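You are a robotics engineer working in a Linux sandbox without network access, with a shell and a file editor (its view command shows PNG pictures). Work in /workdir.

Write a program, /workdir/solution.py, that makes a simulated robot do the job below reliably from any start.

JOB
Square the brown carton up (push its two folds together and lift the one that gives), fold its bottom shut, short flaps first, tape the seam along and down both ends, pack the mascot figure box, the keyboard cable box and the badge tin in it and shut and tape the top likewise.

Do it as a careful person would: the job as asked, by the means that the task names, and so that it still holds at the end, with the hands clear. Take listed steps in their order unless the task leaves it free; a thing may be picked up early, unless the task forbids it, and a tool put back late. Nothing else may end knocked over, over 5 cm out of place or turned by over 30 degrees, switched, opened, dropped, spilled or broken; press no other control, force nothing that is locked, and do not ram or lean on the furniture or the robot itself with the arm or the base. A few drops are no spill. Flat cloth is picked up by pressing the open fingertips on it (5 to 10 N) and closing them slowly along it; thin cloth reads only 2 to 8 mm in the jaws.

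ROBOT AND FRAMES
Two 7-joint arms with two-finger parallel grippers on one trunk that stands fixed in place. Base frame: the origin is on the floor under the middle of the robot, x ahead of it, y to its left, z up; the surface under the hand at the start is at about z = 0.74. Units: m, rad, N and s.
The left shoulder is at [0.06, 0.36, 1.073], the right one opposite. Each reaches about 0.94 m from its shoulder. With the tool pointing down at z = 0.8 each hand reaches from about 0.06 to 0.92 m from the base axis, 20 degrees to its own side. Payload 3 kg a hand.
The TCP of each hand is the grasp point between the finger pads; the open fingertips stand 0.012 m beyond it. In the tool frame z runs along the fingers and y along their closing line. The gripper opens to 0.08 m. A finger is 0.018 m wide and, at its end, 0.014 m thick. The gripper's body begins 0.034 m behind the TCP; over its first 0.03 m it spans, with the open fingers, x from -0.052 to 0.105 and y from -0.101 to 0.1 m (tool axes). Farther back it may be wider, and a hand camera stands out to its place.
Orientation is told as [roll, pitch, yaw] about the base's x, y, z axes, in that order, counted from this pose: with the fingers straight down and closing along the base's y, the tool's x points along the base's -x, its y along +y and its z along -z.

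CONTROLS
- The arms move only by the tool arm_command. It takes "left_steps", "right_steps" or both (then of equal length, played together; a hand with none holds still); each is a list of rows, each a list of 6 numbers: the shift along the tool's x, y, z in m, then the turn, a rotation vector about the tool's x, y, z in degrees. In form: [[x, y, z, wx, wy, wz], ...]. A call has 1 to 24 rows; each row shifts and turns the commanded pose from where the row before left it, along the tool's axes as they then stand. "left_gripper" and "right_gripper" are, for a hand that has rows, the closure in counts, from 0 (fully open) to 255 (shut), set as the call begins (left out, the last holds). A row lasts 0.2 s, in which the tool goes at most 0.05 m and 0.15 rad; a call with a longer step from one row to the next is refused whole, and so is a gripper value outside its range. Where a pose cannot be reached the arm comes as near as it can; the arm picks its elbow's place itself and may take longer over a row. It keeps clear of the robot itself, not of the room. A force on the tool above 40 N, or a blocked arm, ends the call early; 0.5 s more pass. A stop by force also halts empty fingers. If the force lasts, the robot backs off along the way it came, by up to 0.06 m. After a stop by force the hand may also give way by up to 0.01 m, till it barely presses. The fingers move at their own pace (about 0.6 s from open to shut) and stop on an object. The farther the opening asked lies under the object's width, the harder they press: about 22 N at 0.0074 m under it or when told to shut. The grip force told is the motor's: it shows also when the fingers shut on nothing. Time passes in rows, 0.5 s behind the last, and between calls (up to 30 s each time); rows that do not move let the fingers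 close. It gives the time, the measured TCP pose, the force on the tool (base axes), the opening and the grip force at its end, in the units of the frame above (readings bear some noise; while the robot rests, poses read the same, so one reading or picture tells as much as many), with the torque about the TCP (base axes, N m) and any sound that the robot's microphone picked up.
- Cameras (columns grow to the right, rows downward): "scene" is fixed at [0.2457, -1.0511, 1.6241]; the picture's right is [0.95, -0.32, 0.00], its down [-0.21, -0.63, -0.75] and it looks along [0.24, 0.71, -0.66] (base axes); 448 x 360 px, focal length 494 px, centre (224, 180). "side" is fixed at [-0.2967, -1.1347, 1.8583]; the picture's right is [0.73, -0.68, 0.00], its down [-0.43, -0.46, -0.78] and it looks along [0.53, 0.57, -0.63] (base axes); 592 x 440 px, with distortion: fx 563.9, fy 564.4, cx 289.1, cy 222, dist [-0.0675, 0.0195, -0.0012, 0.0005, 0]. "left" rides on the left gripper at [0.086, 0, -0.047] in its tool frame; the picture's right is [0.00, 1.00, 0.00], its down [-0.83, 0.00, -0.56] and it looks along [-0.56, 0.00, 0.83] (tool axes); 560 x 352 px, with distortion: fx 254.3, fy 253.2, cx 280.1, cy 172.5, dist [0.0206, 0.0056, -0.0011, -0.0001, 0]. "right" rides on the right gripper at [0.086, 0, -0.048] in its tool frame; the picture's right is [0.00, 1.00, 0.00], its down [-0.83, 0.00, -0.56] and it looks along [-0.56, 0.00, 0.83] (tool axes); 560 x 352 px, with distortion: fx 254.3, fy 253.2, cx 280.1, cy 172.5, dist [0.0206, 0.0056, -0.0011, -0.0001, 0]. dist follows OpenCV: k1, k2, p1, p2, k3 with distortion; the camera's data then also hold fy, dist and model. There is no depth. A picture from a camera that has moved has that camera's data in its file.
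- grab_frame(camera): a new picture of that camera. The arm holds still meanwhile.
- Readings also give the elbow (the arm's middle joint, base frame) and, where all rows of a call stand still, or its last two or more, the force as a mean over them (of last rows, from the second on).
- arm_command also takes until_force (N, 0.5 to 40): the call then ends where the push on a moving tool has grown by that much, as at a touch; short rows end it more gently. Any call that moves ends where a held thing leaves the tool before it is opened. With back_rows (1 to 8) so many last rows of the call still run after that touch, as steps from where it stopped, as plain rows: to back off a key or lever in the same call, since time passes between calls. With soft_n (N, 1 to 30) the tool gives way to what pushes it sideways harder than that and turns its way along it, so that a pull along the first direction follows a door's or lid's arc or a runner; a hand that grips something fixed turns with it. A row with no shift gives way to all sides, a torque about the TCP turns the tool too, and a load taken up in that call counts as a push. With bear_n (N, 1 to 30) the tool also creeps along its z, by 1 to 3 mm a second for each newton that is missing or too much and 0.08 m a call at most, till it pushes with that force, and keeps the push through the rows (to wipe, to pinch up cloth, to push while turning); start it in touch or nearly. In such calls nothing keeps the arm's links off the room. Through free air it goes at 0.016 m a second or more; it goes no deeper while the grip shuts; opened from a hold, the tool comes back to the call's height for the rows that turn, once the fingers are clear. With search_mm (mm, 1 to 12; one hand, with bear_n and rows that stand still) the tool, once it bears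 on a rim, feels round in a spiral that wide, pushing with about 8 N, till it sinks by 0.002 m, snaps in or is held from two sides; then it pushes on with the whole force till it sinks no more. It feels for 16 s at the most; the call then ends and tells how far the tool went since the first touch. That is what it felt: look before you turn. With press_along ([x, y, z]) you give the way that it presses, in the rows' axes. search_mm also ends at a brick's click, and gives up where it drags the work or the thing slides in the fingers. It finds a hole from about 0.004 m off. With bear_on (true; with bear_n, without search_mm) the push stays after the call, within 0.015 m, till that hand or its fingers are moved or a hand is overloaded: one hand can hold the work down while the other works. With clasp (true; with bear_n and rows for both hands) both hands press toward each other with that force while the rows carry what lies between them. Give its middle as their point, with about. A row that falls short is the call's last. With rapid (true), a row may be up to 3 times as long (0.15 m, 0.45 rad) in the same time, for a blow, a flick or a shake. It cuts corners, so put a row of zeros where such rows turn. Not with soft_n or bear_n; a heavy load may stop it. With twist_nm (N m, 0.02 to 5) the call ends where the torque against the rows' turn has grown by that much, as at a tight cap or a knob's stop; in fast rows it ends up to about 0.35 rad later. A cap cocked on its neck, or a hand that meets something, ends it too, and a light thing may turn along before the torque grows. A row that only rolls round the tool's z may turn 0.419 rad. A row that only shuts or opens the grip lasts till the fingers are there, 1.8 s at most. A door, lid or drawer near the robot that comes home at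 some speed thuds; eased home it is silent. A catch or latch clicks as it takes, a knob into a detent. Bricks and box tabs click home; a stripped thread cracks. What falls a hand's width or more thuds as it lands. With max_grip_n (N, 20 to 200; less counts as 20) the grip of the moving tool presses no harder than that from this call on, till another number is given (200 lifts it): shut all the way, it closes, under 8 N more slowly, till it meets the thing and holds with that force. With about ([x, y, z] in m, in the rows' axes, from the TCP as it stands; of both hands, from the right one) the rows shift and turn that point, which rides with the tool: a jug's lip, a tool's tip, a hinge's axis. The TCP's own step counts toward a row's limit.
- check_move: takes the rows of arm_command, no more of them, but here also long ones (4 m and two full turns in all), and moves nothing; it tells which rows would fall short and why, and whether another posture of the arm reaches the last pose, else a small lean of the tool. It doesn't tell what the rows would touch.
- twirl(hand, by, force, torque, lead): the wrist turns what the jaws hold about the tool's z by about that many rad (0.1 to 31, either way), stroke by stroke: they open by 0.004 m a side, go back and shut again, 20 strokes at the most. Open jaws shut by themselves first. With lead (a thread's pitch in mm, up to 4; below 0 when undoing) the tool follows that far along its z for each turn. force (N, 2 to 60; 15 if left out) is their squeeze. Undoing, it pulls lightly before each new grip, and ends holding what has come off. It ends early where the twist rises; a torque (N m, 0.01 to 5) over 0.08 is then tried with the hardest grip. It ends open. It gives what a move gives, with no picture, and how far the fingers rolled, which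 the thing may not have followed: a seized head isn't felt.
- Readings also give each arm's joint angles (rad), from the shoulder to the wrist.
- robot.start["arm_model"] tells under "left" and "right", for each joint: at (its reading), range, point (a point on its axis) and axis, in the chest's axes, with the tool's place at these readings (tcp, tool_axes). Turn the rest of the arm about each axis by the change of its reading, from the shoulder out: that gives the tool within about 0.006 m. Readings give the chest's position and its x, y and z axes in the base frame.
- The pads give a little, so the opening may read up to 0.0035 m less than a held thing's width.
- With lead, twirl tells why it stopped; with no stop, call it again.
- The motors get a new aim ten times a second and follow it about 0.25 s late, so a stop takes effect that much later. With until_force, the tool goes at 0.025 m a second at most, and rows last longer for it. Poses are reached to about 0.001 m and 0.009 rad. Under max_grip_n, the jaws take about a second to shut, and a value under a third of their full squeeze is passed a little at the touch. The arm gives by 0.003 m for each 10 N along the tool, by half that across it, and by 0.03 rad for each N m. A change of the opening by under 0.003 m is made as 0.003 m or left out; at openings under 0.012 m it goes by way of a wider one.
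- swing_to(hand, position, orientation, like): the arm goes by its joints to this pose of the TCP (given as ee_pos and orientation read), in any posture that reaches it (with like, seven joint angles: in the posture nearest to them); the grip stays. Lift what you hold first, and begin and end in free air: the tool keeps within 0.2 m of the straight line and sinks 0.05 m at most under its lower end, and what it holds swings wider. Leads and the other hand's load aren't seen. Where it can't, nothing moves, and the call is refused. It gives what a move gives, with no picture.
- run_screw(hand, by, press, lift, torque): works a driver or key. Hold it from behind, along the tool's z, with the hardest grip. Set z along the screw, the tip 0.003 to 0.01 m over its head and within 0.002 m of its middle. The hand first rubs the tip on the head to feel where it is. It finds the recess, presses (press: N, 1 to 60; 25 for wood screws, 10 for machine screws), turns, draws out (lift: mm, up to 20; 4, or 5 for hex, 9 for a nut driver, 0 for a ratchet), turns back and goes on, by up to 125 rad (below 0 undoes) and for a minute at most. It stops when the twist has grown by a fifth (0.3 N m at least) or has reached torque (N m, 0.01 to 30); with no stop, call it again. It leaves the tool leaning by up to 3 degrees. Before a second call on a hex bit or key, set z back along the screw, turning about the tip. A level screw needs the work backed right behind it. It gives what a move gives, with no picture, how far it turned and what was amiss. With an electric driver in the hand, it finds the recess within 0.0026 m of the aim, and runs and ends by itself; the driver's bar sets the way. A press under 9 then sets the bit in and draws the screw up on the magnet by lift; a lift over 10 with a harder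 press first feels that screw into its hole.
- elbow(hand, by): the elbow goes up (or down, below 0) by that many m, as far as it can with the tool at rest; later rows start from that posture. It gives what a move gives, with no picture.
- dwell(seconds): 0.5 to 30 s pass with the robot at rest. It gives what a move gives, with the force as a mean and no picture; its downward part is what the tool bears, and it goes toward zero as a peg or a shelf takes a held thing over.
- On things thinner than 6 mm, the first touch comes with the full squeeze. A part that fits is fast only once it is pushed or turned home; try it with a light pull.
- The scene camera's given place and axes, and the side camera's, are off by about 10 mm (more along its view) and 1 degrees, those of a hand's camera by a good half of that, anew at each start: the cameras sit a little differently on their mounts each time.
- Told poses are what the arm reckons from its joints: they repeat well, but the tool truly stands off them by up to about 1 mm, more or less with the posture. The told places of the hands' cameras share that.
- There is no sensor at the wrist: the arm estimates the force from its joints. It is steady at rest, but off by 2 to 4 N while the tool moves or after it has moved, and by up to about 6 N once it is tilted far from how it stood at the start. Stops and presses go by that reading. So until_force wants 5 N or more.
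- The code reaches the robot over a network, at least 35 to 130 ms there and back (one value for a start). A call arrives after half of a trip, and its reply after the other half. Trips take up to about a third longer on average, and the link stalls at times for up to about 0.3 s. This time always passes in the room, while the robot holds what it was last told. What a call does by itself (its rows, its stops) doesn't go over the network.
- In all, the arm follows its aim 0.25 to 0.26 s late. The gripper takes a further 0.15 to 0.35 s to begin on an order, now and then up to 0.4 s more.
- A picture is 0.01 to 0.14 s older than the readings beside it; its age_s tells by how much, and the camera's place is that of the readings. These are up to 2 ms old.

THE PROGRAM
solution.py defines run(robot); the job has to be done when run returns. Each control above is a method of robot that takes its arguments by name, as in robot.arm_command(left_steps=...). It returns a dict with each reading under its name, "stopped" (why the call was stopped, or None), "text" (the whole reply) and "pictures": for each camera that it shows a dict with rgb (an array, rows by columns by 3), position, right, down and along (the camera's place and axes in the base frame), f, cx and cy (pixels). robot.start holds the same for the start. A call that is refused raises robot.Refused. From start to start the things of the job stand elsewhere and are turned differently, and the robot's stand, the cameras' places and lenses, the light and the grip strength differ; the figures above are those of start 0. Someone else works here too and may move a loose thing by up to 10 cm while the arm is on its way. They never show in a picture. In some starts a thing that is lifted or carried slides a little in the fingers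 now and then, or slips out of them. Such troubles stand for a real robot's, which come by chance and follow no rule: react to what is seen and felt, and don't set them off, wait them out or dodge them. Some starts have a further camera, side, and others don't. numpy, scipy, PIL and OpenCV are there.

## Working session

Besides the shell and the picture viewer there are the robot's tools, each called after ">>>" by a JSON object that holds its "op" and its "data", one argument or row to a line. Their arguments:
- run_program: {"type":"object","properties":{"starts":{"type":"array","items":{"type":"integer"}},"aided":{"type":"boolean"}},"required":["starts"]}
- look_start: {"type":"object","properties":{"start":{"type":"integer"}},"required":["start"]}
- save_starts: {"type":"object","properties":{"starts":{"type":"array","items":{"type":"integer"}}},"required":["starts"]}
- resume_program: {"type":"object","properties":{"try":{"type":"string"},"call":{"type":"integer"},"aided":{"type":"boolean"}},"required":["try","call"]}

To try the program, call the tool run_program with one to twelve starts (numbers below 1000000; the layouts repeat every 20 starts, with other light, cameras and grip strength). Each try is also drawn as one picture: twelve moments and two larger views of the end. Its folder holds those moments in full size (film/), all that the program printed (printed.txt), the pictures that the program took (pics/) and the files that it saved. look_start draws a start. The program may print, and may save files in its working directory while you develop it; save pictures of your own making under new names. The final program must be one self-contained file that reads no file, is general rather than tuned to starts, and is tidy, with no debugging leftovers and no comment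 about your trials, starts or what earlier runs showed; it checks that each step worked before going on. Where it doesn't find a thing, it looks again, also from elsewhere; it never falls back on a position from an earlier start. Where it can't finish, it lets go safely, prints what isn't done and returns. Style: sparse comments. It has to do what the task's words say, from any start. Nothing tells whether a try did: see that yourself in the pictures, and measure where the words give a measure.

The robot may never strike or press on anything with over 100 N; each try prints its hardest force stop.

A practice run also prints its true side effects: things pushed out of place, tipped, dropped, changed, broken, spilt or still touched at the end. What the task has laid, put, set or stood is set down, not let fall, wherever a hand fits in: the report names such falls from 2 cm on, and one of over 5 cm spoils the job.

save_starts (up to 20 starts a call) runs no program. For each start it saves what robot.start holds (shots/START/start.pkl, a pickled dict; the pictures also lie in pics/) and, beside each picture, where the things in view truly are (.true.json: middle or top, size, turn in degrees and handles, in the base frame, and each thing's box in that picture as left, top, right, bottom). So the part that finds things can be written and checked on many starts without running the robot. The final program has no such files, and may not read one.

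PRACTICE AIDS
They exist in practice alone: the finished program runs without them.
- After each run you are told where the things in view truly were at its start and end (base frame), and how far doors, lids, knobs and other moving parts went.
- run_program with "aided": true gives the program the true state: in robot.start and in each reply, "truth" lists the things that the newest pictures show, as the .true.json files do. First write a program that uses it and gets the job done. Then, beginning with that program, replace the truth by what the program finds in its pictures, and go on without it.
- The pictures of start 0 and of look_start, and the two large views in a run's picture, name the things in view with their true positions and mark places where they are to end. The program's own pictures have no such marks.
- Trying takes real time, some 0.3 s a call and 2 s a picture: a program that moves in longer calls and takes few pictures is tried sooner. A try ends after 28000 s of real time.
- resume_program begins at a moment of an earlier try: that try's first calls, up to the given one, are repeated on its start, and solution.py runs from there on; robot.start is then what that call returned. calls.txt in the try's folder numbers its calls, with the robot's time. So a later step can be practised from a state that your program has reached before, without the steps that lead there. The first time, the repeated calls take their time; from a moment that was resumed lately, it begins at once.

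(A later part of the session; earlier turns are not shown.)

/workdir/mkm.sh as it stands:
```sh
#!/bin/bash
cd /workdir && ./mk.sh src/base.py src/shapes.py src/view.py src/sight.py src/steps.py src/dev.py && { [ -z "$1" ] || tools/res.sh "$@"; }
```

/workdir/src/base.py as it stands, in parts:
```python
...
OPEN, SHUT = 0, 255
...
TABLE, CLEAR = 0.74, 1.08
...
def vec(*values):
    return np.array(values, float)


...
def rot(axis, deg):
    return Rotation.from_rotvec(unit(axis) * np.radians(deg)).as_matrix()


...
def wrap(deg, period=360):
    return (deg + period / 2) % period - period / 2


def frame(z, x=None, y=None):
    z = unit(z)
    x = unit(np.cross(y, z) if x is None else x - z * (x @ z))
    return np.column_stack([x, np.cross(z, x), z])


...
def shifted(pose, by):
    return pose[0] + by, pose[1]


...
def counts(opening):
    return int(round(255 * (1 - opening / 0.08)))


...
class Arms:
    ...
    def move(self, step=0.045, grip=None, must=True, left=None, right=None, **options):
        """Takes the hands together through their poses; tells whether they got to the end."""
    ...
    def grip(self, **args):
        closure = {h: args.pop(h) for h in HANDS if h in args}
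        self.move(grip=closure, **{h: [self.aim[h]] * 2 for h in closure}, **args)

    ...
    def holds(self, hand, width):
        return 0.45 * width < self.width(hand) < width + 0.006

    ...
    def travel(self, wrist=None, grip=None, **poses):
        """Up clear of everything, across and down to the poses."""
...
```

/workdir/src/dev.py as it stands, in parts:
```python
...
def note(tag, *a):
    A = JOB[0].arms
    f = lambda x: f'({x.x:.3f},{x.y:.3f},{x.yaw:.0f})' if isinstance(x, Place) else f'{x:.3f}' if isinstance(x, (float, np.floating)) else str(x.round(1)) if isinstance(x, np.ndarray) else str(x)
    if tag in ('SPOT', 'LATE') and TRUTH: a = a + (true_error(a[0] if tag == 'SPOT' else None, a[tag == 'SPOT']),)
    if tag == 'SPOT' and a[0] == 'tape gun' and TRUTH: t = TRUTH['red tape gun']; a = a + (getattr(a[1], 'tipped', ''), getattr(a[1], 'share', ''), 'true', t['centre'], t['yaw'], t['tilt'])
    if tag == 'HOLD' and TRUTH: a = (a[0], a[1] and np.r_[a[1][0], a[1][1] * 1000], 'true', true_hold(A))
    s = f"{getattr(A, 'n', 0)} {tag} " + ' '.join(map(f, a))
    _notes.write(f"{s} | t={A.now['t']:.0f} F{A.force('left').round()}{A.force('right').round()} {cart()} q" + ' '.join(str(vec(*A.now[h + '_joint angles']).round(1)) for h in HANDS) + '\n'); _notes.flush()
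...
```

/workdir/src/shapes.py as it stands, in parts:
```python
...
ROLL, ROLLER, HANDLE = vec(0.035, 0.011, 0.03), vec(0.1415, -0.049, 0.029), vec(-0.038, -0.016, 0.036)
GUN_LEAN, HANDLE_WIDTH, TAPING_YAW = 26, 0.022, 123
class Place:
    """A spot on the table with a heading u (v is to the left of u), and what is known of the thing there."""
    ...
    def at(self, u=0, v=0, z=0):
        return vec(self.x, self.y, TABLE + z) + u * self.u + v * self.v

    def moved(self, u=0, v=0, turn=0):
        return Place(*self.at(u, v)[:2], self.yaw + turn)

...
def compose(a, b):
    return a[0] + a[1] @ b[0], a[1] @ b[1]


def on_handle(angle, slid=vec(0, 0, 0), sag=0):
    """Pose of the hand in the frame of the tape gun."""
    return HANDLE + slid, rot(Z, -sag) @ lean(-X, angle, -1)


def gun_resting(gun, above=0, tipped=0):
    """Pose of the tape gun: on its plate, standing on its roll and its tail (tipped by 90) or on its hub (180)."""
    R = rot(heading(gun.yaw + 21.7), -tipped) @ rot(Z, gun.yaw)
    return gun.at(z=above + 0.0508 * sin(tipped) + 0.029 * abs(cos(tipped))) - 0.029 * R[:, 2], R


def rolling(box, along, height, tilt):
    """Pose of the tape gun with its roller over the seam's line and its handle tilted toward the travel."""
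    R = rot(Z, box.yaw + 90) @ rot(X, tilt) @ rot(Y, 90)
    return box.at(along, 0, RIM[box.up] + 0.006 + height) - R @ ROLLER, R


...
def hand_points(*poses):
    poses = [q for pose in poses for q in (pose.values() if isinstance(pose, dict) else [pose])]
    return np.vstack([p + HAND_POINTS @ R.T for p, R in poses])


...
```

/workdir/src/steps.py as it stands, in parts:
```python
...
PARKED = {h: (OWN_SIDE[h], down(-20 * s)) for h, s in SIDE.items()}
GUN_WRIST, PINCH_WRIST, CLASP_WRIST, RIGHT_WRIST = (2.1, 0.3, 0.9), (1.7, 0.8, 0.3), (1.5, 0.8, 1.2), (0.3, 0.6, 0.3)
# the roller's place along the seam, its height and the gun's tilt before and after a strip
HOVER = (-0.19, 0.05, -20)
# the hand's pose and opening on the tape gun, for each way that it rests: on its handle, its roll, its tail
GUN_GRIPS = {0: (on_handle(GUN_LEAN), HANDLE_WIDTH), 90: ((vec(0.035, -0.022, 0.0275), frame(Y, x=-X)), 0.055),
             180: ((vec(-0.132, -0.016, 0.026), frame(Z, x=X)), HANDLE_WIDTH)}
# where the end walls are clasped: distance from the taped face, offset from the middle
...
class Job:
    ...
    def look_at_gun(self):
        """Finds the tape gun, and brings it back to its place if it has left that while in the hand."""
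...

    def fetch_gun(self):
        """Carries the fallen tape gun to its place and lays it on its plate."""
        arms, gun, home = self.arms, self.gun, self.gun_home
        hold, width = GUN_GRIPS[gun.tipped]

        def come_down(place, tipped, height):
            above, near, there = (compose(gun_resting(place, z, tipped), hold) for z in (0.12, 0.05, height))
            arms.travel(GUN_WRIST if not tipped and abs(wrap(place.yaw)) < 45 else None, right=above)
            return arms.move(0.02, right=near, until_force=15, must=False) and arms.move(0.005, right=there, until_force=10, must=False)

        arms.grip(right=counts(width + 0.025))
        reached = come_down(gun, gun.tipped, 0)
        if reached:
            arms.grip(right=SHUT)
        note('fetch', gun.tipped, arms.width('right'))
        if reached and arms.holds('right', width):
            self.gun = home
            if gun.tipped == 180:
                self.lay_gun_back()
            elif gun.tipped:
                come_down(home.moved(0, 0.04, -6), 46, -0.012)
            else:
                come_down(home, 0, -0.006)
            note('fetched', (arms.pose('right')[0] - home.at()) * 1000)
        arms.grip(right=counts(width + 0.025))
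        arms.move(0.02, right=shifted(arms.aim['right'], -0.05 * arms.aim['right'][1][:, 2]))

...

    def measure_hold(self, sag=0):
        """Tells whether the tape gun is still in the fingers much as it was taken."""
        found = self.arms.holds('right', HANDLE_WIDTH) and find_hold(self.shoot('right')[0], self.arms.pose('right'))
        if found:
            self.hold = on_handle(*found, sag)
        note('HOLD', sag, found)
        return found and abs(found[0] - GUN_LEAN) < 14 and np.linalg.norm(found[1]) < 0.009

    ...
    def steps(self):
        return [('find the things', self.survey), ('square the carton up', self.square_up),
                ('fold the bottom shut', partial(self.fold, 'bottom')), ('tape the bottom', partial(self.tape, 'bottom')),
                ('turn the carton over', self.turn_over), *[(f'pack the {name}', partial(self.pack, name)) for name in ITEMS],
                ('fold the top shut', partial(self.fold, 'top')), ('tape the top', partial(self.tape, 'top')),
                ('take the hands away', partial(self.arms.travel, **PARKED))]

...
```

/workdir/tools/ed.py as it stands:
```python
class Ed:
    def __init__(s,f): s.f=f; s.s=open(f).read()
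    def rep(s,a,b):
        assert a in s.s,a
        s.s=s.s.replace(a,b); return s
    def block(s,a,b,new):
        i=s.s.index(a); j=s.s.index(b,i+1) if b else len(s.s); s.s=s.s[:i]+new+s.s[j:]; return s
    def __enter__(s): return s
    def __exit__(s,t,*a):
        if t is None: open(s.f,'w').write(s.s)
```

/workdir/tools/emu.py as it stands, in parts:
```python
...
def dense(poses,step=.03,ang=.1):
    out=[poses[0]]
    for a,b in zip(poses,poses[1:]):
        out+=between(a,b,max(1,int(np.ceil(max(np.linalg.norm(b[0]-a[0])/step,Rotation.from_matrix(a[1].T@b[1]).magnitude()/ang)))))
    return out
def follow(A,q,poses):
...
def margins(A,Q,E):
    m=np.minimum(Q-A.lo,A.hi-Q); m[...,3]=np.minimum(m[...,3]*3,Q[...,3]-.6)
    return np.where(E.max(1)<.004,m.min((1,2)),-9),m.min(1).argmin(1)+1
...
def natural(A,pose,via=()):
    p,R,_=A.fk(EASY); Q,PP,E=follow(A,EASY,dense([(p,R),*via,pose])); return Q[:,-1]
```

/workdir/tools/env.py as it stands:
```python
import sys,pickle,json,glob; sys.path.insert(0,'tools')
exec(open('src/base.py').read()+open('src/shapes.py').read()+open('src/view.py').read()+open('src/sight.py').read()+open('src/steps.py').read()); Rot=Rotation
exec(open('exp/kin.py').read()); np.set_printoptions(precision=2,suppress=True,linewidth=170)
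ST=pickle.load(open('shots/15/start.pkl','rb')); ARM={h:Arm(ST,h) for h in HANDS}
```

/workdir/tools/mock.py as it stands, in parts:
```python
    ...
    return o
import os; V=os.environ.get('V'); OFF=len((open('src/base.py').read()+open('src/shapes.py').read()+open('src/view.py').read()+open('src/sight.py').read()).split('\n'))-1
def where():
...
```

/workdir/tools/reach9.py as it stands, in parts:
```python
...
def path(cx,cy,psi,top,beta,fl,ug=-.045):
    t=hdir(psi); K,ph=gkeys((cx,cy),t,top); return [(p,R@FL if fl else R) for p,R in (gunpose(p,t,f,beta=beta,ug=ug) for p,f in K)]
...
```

View /workdir/runs/081_start31/film.png

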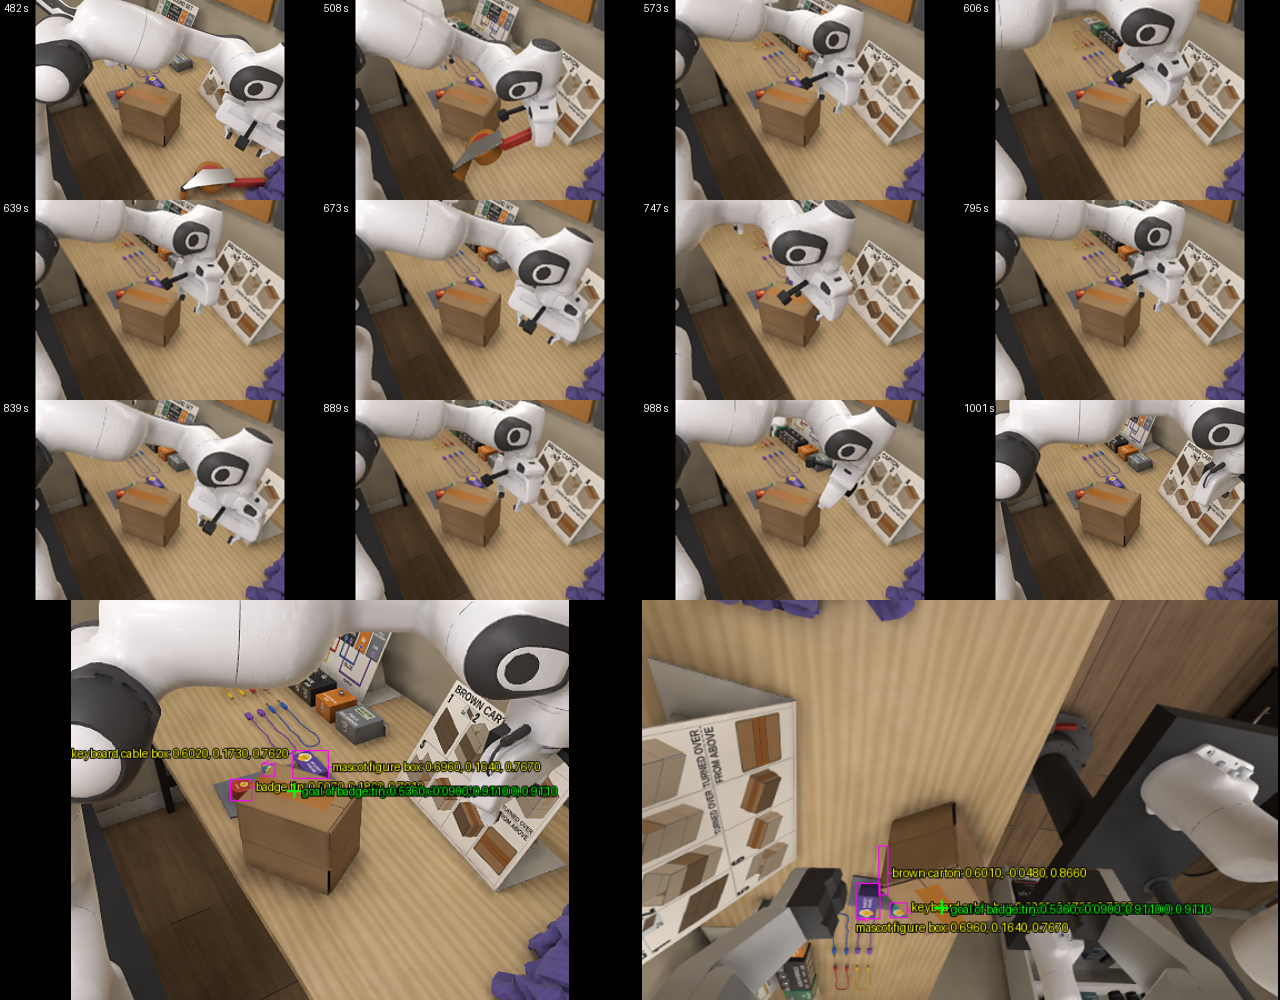

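```bash
cd /workdir && cat > /tmp/e.py <<'E'
import sys; sys.path.insert(0,'tools')
from ed import Ed
with Ed('src/steps.py') as e:
    e.block("    def fetch_gun(self):","    def measure_hold(",'''    def fetch_gun(self):
        """Carries the fallen tape gun to its place, and turns it a quarter toward lying on its plate if it does not."""
        arms, gun, home = self.arms, self.gun, self.gun_home
        hold, width = GUN_GRIPS[gun.tipped]
        goal, wrist = {0: (gun_resting(home, -0.006), GUN_WRIST), 90: (gun_resting(home.moved(0, 0.04, -6), -0.012, 46), None),
                       180: (gun_on_roll(home, -0.012), ROLL_WRIST)}[gun.tipped]

        def come_down(pose, wrist):
            above, near, there = (shifted(compose(pose, hold), z * Z) for z in (0.12, 0.055, 0))
            arms.travel(wrist, right=above)
            return arms.move(0.02, right=near, until_force=15, must=False) and arms.move(0.005, right=there, until_force=10, must=False)

        arms.grip(right=counts(width + 0.025))
        reached = come_down(gun_resting(gun, 0, gun.tipped), GUN_WRIST if not gun.tipped and abs(wrap(gun.yaw)) < 45 else None)
        if reached:
            arms.grip(right=SHUT)
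        note('fetch', gun.tipped, arms.width('right'))
        if reached and arms.holds('right', width):
            self.gun = home
            come_down(goal, wrist)
            note('fetched', (arms.pose('right')[0] - home.at()) * 1000)
        arms.grip(right=counts(width + 0.025))
        arms.move(0.02, right=shifted(arms.aim['right'], -0.05 * arms.aim['right'][1][:, 2]))

''')
    e.rep('''# the hand's pose and opening on the tape gun, for each way that it rests: on its handle, its roll, its tail
''','''# the hand's pose and opening on the tape gun, for each way that it may rest
''')
    e.rep("180: ((vec(-0.132, -0.016, 0.026), frame(Z, x=X)), HANDLE_WIDTH)}","180: ((vec(-0.047, -0.016, 0.021), rot(X, 180) @ on_handle(GUN_LEAN)[1]), HANDLE_WIDTH)}")
    e.rep("GUN_WRIST, PINCH_WRIST, CLASP_WRIST, RIGHT_WRIST = (2.1, 0.3, 0.9), (1.7, 0.8, 0.3), (1.5, 0.8, 1.2), (0.3, 0.6, 0.3)\n",
          "# the last three joints, where the arm has to arrive in a certain posture\nGUN_WRIST, ROLL_WRIST = (2.1, 0.3, 0.9), (1.5, 0.8, 1.2)\nPINCH_WRIST, CLASP_WRIST, RIGHT_WRIST = (1.7, 0.8, 0.3), (1.5, 0.8, 1.2), (0.3, 0.6, 0.3)\n")
with Ed('src/shapes.py') as e:
    e.rep('''def rolling(box''','''def gun_on_roll(gun, above):
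    """Pose of the tape gun set up on its roll, with its tail in the air."""
    R = rot(Z, gun.yaw) @ rot(X, -10) @ rot(Y, 30) @ rot(X, -90)
    return gun.at(ROLL[0], 0, above + 0.057) - R @ ROLL, R


def rolling(box''')
E
python3 /tmp/e.py; cat > /tmp/f.py <<'E'
exec(open('tools/emu.py').read())
A=ARM['right']; rng=np.random.default_rng(0)
for home in (Place(.568,-.415,11),Place(.43,-.49,0),Place(.62,-.41,13),Place(.525,-.541,18)):
    pose=compose(gun_on_roll(home,0),GUN_GRIPS[180][0]); hp=hand_points(pose); print(home.x,pose[0],pose[1][:,2],'low',hp[:,2].min()-TABLE)
    top=(vec(*pose[0][:2],CLEAR),pose[1])
    q0=vec(0,.2,0,2.2,0,1,0)+rng.uniform(-1,1,(60,7))*vec(1,.6,1,.4,2.5,1.2,2.5)
    Q,PP,E=follow(A,q0,[top]*6+dense([top,pose]));m,j=margins(A,Q[:,5:],E[:,5:])
    print('  natural',natural(A,top)); 
    for k in np.argsort(-m)[:4]: print('  ',Q[k,5],Q[k,-1],round(m[k],2),'wrist z',round(PP[k,-1,4,2]-TABLE,2),'elbow',PP[k,-1,3].round(2))
E
python3 /tmp/f.py
```

```text
0.568 [ 0.55 -0.42  0.86] [ 0.21  0.9  -0.37] low 0.041264313969462285
  natural [[ 0.49  0.01 -0.99  2.24  1.12  1.54 -3.46]]
   [ 1.17 -0.91 -1.47  2.33  0.35  0.97 -2.94] [ 1.49 -1.09 -1.98  2.32  0.22  0.75 -3.24] 0.41 wrist z 0.24 elbow [ 0.11 -0.66  1.19]
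   [-1.94  1.21  1.68  2.34 -0.01  0.93 -2.67] [-1.76  1.33  1.21  2.32 -0.18  0.74 -2.96] 0.4 wrist z 0.22 elbow [ 0.08 -0.68  1.12]
   [ 1.23 -1.38 -1.46  2.34 -0.22  0.94 -2.52] [ 1.34 -1.46 -1.91  2.31 -0.36  0.78 -2.82] 0.27 wrist z 0.21 elbow [ 0.06 -0.69  1.08]
   [ 1.24 -1.47 -1.45  2.33 -0.32  0.97 -2.44] [ 1.34 -1.46 -1.91  2.31 -0.37  0.78 -2.82] 0.26 wrist z 0.21 elbow [ 0.06 -0.69  1.08]
0.43 [ 0.41 -0.49  0.86] [ 0.38  0.85 -0.37] low 0.041264313969462285
  natural [[ 0.55 -1.15 -1.3   2.65  0.13  1.03 -2.8 ]]
   [ 0.57 -1.2  -1.31  2.65  0.08  1.03 -2.76] [ 0.86 -1.17 -1.94  2.63 -0.13  0.76 -3.11] 0.53 wrist z 0.23 elbow [-0.08 -0.64  1.17]
   [ 0.61 -1.35 -1.36  2.65 -0.1   1.03 -2.61] [ 0.8  -1.31 -1.95  2.62 -0.35  0.8  -2.94] 0.38 wrist z 0.22 elbow [-0.1  -0.64  1.12]
   [ 0.62 -1.41 -1.37  2.65 -0.17  1.04 -2.56] [ 0.78 -1.37 -1.95  2.62 -0.43  0.82 -2.88] 0.32 wrist z 0.21 elbow [-0.11 -0.64  1.1 ]
   [ 0.49 -0.96 -1.23  2.64  0.34  1.08 -2.98] [ 0.96 -0.95 -1.93  2.63  0.21  0.77 -3.36] 0.29 wrist z 0.25 elbow [-0.03 -0.63  1.23]
0.62 [ 0.6  -0.41  0.86] [ 0.18  0.91 -0.37] low 0.041264313969462285
  natural [[ 0.14  0.18 -0.62  2.06  1.19  1.61 -3.45]]
   [ 1.39 -1.06 -1.56  2.16  0.16  0.97 -2.8 ] [ 1.59 -1.25 -1.96  2.14  0.01  0.79 -3.06] 0.47 wrist z 0.23 elbow [ 0.14 -0.67  1.14]
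   [-1.75  1.08  1.59  2.16  0.13  0.97 -2.78] [-1.56  1.27  1.18  2.14 -0.01  0.79 -3.05] 0.46 wrist z 0.22 elbow [ 0.14 -0.67  1.14]
   [ 1.4  -1.19 -1.53  2.16 -0.01  0.96 -2.68] [ 1.54 -1.37 -1.93  2.14 -0.16  0.8  -2.94] 0.36 wrist z 0.22 elbow [ 0.13 -0.68  1.11]
   [ 1.41 -0.77 -1.63  2.14  0.49  1.05 -3.04] [ 1.7  -1.04 -2.06  2.13  0.35  0.83 -3.29] 0.35 wrist z 0.24 elbow [ 0.17 -0.64  1.2 ]
0.525 [ 0.5  -0.55  0.86] [ 0.1   0.92 -0.37] low 0.041264313969462285
  natural [[ 0.06  0.3  -0.9   1.96  0.99  1.98 -3.66]]
   [-2.01  0.94  1.53  2.06  0.21  1.41 -3.01] [-1.78  1.13  1.12  2.07  0.01  1.19 -3.23] 0.41 wrist z 0.24 elbow [ 0.07 -0.67  1.17]
   [ 1.13 -1.21 -1.53  2.07 -0.03  1.39 -2.81] [ 1.26 -1.35 -1.92  2.06 -0.24  1.21 -3.05] 0.37 wrist z 0.22 elbow [ 0.04 -0.68  1.11]
   [ 1.15 -0.74 -1.7   2.05  0.37  1.46 -3.15] [ 1.44 -1.   -2.11  2.06  0.16  1.2  -3.35] 0.3 wrist z 0.25 elbow [ 0.09 -0.66  1.21]
   [ 1.15 -1.43 -1.47  2.06 -0.22  1.41 -2.64] [ 1.23 -1.45 -1.88  2.05 -0.34  1.24 -2.97] 0.28 wrist z 0.22 elbow [ 0.03 -0.68  1.09]
```

```bash
cd /workdir && python3 - <<'E'
exec(open('tools/emu.py').read())
print(ARM['right'].lo,ARM['right'].hi,ARM['left'].lo,ARM['left'].hi)
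E
```

```text
[-2.86 -1.73 -2.86  0.1  -2.86 -0.58 -3.65] [2.86 1.73 2.86 3.04 2.86 3.12 2.08] [-2.86 -1.73 -2.86  0.1  -2.86 -0.58 -3.65] [2.86 1.73 2.86 3.04 2.86 3.12 2.08]
```

```bash
cd /workdir && cat > /tmp/e.py <<'E'
import sys; sys.path.insert(0,'tools')
from ed import Ed
with Ed('src/steps.py') as e:
    e.rep("GUN_WRIST, ROLL_WRIST = (2.1, 0.3, 0.9), (1.5, 0.8, 1.2)\nPINCH_WRIST, CLASP_WRIST, RIGHT_WRIST = (1.7, 0.8, 0.3), (1.5, 0.8, 1.2), (0.3, 0.6, 0.3)\n","GUN_WRIST, PINCH_WRIST, CLASP_WRIST, RIGHT_WRIST = (2.1, 0.3, 0.9), (1.7, 0.8, 0.3), (1.5, 0.8, 1.2), (0.3, 0.6, 0.3)\n")
    e.block("        goal, wrist = {0:","        def come_down",'''        goals = {0: gun_resting(home, -0.006), 90: gun_resting(home.moved(0, 0.04, -6), -0.012, 46), 180: gun_on_roll(home, -0.012)}

''')
    e.rep("come_down(goal, wrist)","come_down(goals[gun.tipped], None if gun.tipped else GUN_WRIST)")
E
python3 /tmp/e.py; ./mkm.sh 079_start31 tapeB tapeB; cat >> solution.py <<'E'
AT = 300; AFTER = "J.gun_out = True; J.gun = Place(.618, -.476, 109); Job.tape = lambda s, end: s.look_at_gun(); Job.attempt = lambda s, n, step: step() or 1"
E
```

```text
079_start31 call 127
```

>>> {"op": "resume_program", "data": {
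  "try": "079_start31",
  "call": 300,
  "aided": true
}}

```text
start 31: the program crashed; ended at 593 s after 70 calls; force stops 0; side effects: none; picture: runs/082_start31/film.png
truly, at the start (base frame, m): brown carton middle [0.544, -0.07, 0.742], turned -32.0 degrees; mascot figure box middle [0.696, 0.164, 0.767], turned -92.0 degrees; brown carton inside top [0.52, -0.107, 0.818], turned -32.0 degrees; keyboard cable box middle [0.602, 0.173, 0.762], turned -96.0 degrees; badge tin middle [0.507, 0.182, 0.761], turned -96.0 degrees; prize board middle [0.602, 0.173, 0.743], turned -96.0 degrees; purple lead middle [0.705, 0.395, 0.743]; brown carton left bottom flap middle [0.473, -0.125, 0.748], turned to 0.0 degrees (shut 90.0, open 0.0); brown carton front bottom flap middle [0.496, -0.145, 0.742], turned to 0.0 degrees (shut 90.0, open 0.0); brown carton left wall middle [0.519, -0.054, 0.748], turned to 2.0 degrees (shut 90.0, open 0.0); brown carton back bottom flap middle [0.623, -0.225, 0.751], turned to 0.0 degrees (shut 90.0, open 0.0); blue lead middle [0.784, 0.395, 0.743]; brown carton back wall middle [0.671, -0.15, 0.751], turned to 178.0 degrees (shut 90.0, open 0.0); brown carton left top flap middle [0.564, 0.018, 0.748], turned to 0.0 degrees (shut 90.0, open 0.0); purple plug middle [0.684, 0.534, 0.745], turned 0.0 degrees; brown carton right bottom flap middle [0.651, -0.238, 0.744], turned to -0.0 degrees (shut 90.0, open 0.0)
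truly, at the end (base frame, m): brown carton middle [0.601, -0.048, 0.866], turned 123.0 degrees; mascot figure box middle [0.696, 0.164, 0.767], turned -92.0 degrees; brown carton inside top [0.536, -0.09, 0.911], turned 123.0 degrees; keyboard cable box middle [0.602, 0.173, 0.762], turned -96.0 degrees; badge tin middle [0.507, 0.182, 0.761], turned -96.0 degrees; red tape gun middle [0.607, -0.475, 0.768], turned 153.0 degrees; brown carton right bottom flap middle [0.499, -0.033, 0.913], turned to 90.0 degrees (shut 90.0, open 0.0); brown carton front bottom flap middle [0.569, -0.069, 0.917], turned to 90.3 degrees (shut 90.0, open 0.0); brown carton back bottom flap middle [0.504, -0.111, 0.917], turned to 90.3 degrees (shut 90.0, open 0.0); brown carton right wall middle [0.478, -0.001, 0.866], turned to 89.9 degrees (shut 90.0, open 0.0); purple t-shirt middle [0.813, -0.616, 0.782], its own corners (two of the hem, then the upper outer ends) [[0.803, -0.519, 0.744], [0.833, -0.625, 0.742], [0.672, -0.549, 0.748], [0.872, -0.543, 0.741]], the middle of its top edge [0.781, -0.724, 0.744], 12% lying open; brown carton left bottom flap middle [0.574, -0.148, 0.913], turned to 90.0 degrees (shut 90.0, open 0.0); brown carton back wall middle [0.472, -0.132, 0.866], turned to 90.1 degrees (shut 90.0, open 0.0); brown carton right top flap middle [0.478, -0.001, 0.782], turned to -0.0 degrees (shut 90.0, open 0.0); brown carton left wall middle [0.595, -0.18, 0.866], turned to 89.9 degrees (shut 90.0, open 0.0); brown carton front top flap middle [0.6, -0.049, 0.778], turned to 0.6 degrees (shut 90.0, open 0.0)
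truly, parts that move: brown carton left bottom flap turns from 90 (shut) to 0 (open) degrees: 0 at the start, 0 to 90 on the way, 90 at the end; brown carton front bottom flap turns from 90 (shut) to 0 (open) degrees: 0 at the start, 0 to 90.3 on the way, 90.3 at the end; brown carton left wall turns from 90 (shut) to 0 (open) degrees: 2 at the start, 2 to 89.9 on the way, 89.9 at the end; brown carton back bottom flap turns from 90 (shut) to 0 (open) degrees: 0 at the start, 0 to 90.3 on the way, 90.3 at the end; brown carton back wall turns from 90 (shut) to 0 (open) degrees: 178 at the start, 90.1 to 178 on the way, 90.1 at the end; brown carton left top flap turns from 90 (shut) to 0 (open) degrees: 0 at the start, 0 to 0 on the way, 0 at the end; brown carton right bottom flap turns from 90 (shut) to 0 (open) degrees: -0 at the start, -0 to 90 on the way, 90 at the end; brown carton right wall turns from 90 (shut) to 0 (open) degrees: 89.9 at the start, 89.9 to 89.9 on the way, 89.9 at the end
Traceback (most recent call last):
  File "solution.py", line 1783, in run
    if not J.attempt(name, step): return print('NOT DONE', tag)
           ~~~~~~~~~^^^^^^^^^^^^
  File "<string>", line 1, in <lambda>
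  File "<string>", line 1, in <lambda>
  File "solution.py", line 1345, in look_at_gun
    raise Trouble('the tape gun is not back in its place')
<run_path>.Trouble: the tape gun is not back in its place
```

```bash
cd /workdir && cat > tools/s.sh <<'E'
#!/bin/bash
grep -vE " (share|ring) " runs/$1*/notes.txt | sed -e 's/ | t=\([0-9]*\) F\[[^]]*\]\(\[[^]]*\]\).* q\[[^]]*\] / t\1 \2 /' -e 's/  */ /g' | cut -c1-170 | head -${2:-20}
E
chmod +x tools/s.sh; tools/s.sh 082
```

```text
300 ==== tapeB t482 [ 1. 2. -1.] [-0.2 0.2 -0.2 1.8 0. 1.4 -0.8]
306 SPOT tape gun (0.618,-0.476,109) err -2,1,0.8 180 0.756 true [0.617, -0.474, 0.768] 152.000 178 t487 [ 0. 0. -0.] [-0.2 0.2 -0.2 1.9 0. 1.3 -0.8]
312 fetch 180 0.047 t501 [2. 1. 1.] [-0.3 0.8 0. 1.5 0.1 1.3 0.1]
320 SPOT tape gun (0.616,-0.476,110) err -1,1,1.1 180 0.782 true [0.615, -0.474, 0.768] 152.000 177 t510 [ 1. 1. -1.] [-0.1 0.2 -0.3 1.9 0.1 1.3 -0.8]
326 fetch 180 0.047 t524 [ 1. -0. 2.] [-0.3 0.8 0. 1.5 0.1 1.3 0.1]
334 SPOT tape gun (0.613,-0.476,109) err -1,2,0.6 180 0.762 true [0.613, -0.474, 0.768] 152.000 177 t533 [-1. 1. 1.] [-0.1 0.2 -0.3 1.9 0.1 1.3 -0.8]
340 fetch 180 0.047 t546 [ 3. -0. 1.] [-0.3 0.8 0. 1.5 0.1 1.2 0.2]
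348 SPOT tape gun (0.612,-0.476,110) err -2,1,1.0 180 0.762 true [0.611, -0.474, 0.768] 152.000 177 t555 [-1. 0. -1.] [-0.1 0.2 -0.3 1.9 0.1 1.3 -0.8]
354 fetch 180 0.047 t569 [1. 1. 1.] [-0.3 0.8 0. 1.5 0.1 1.2 0.2]
362 SPOT tape gun (0.610,-0.476,110) err -1,2,0.3 180 0.758 true [0.61, -0.474, 0.768] 153.000 177 t577 [1. 1. 0.] [-0.1 0.2 -0.3 1.9 0. 1.3 -0.8]
368 fetch 180 0.047 t591 [ 2. -0. 1.] [-0.3 0.8 0. 1.6 0.1 1.2 0.1]
```

```bash
cd /workdir && ls && wc -l src/*.py && cat mkm.sh
```

```text
__pycache__
exp
mk.sh
mkm.sh
pics
runs
shots
solution.py
src
start0
tools
v
  217 src/base.py
   88 src/dev.py
  256 src/shapes.py
  188 src/sight.py
  765 src/steps.py
   11 src/sv.py
  270 src/view.py
 1795 total
#!/bin/bash
cd /workdir && ./mk.sh src/base.py src/shapes.py src/view.py src/sight.py src/steps.py src/dev.py && { [ -z "$1" ] || tools/res.sh "$@"; }
```

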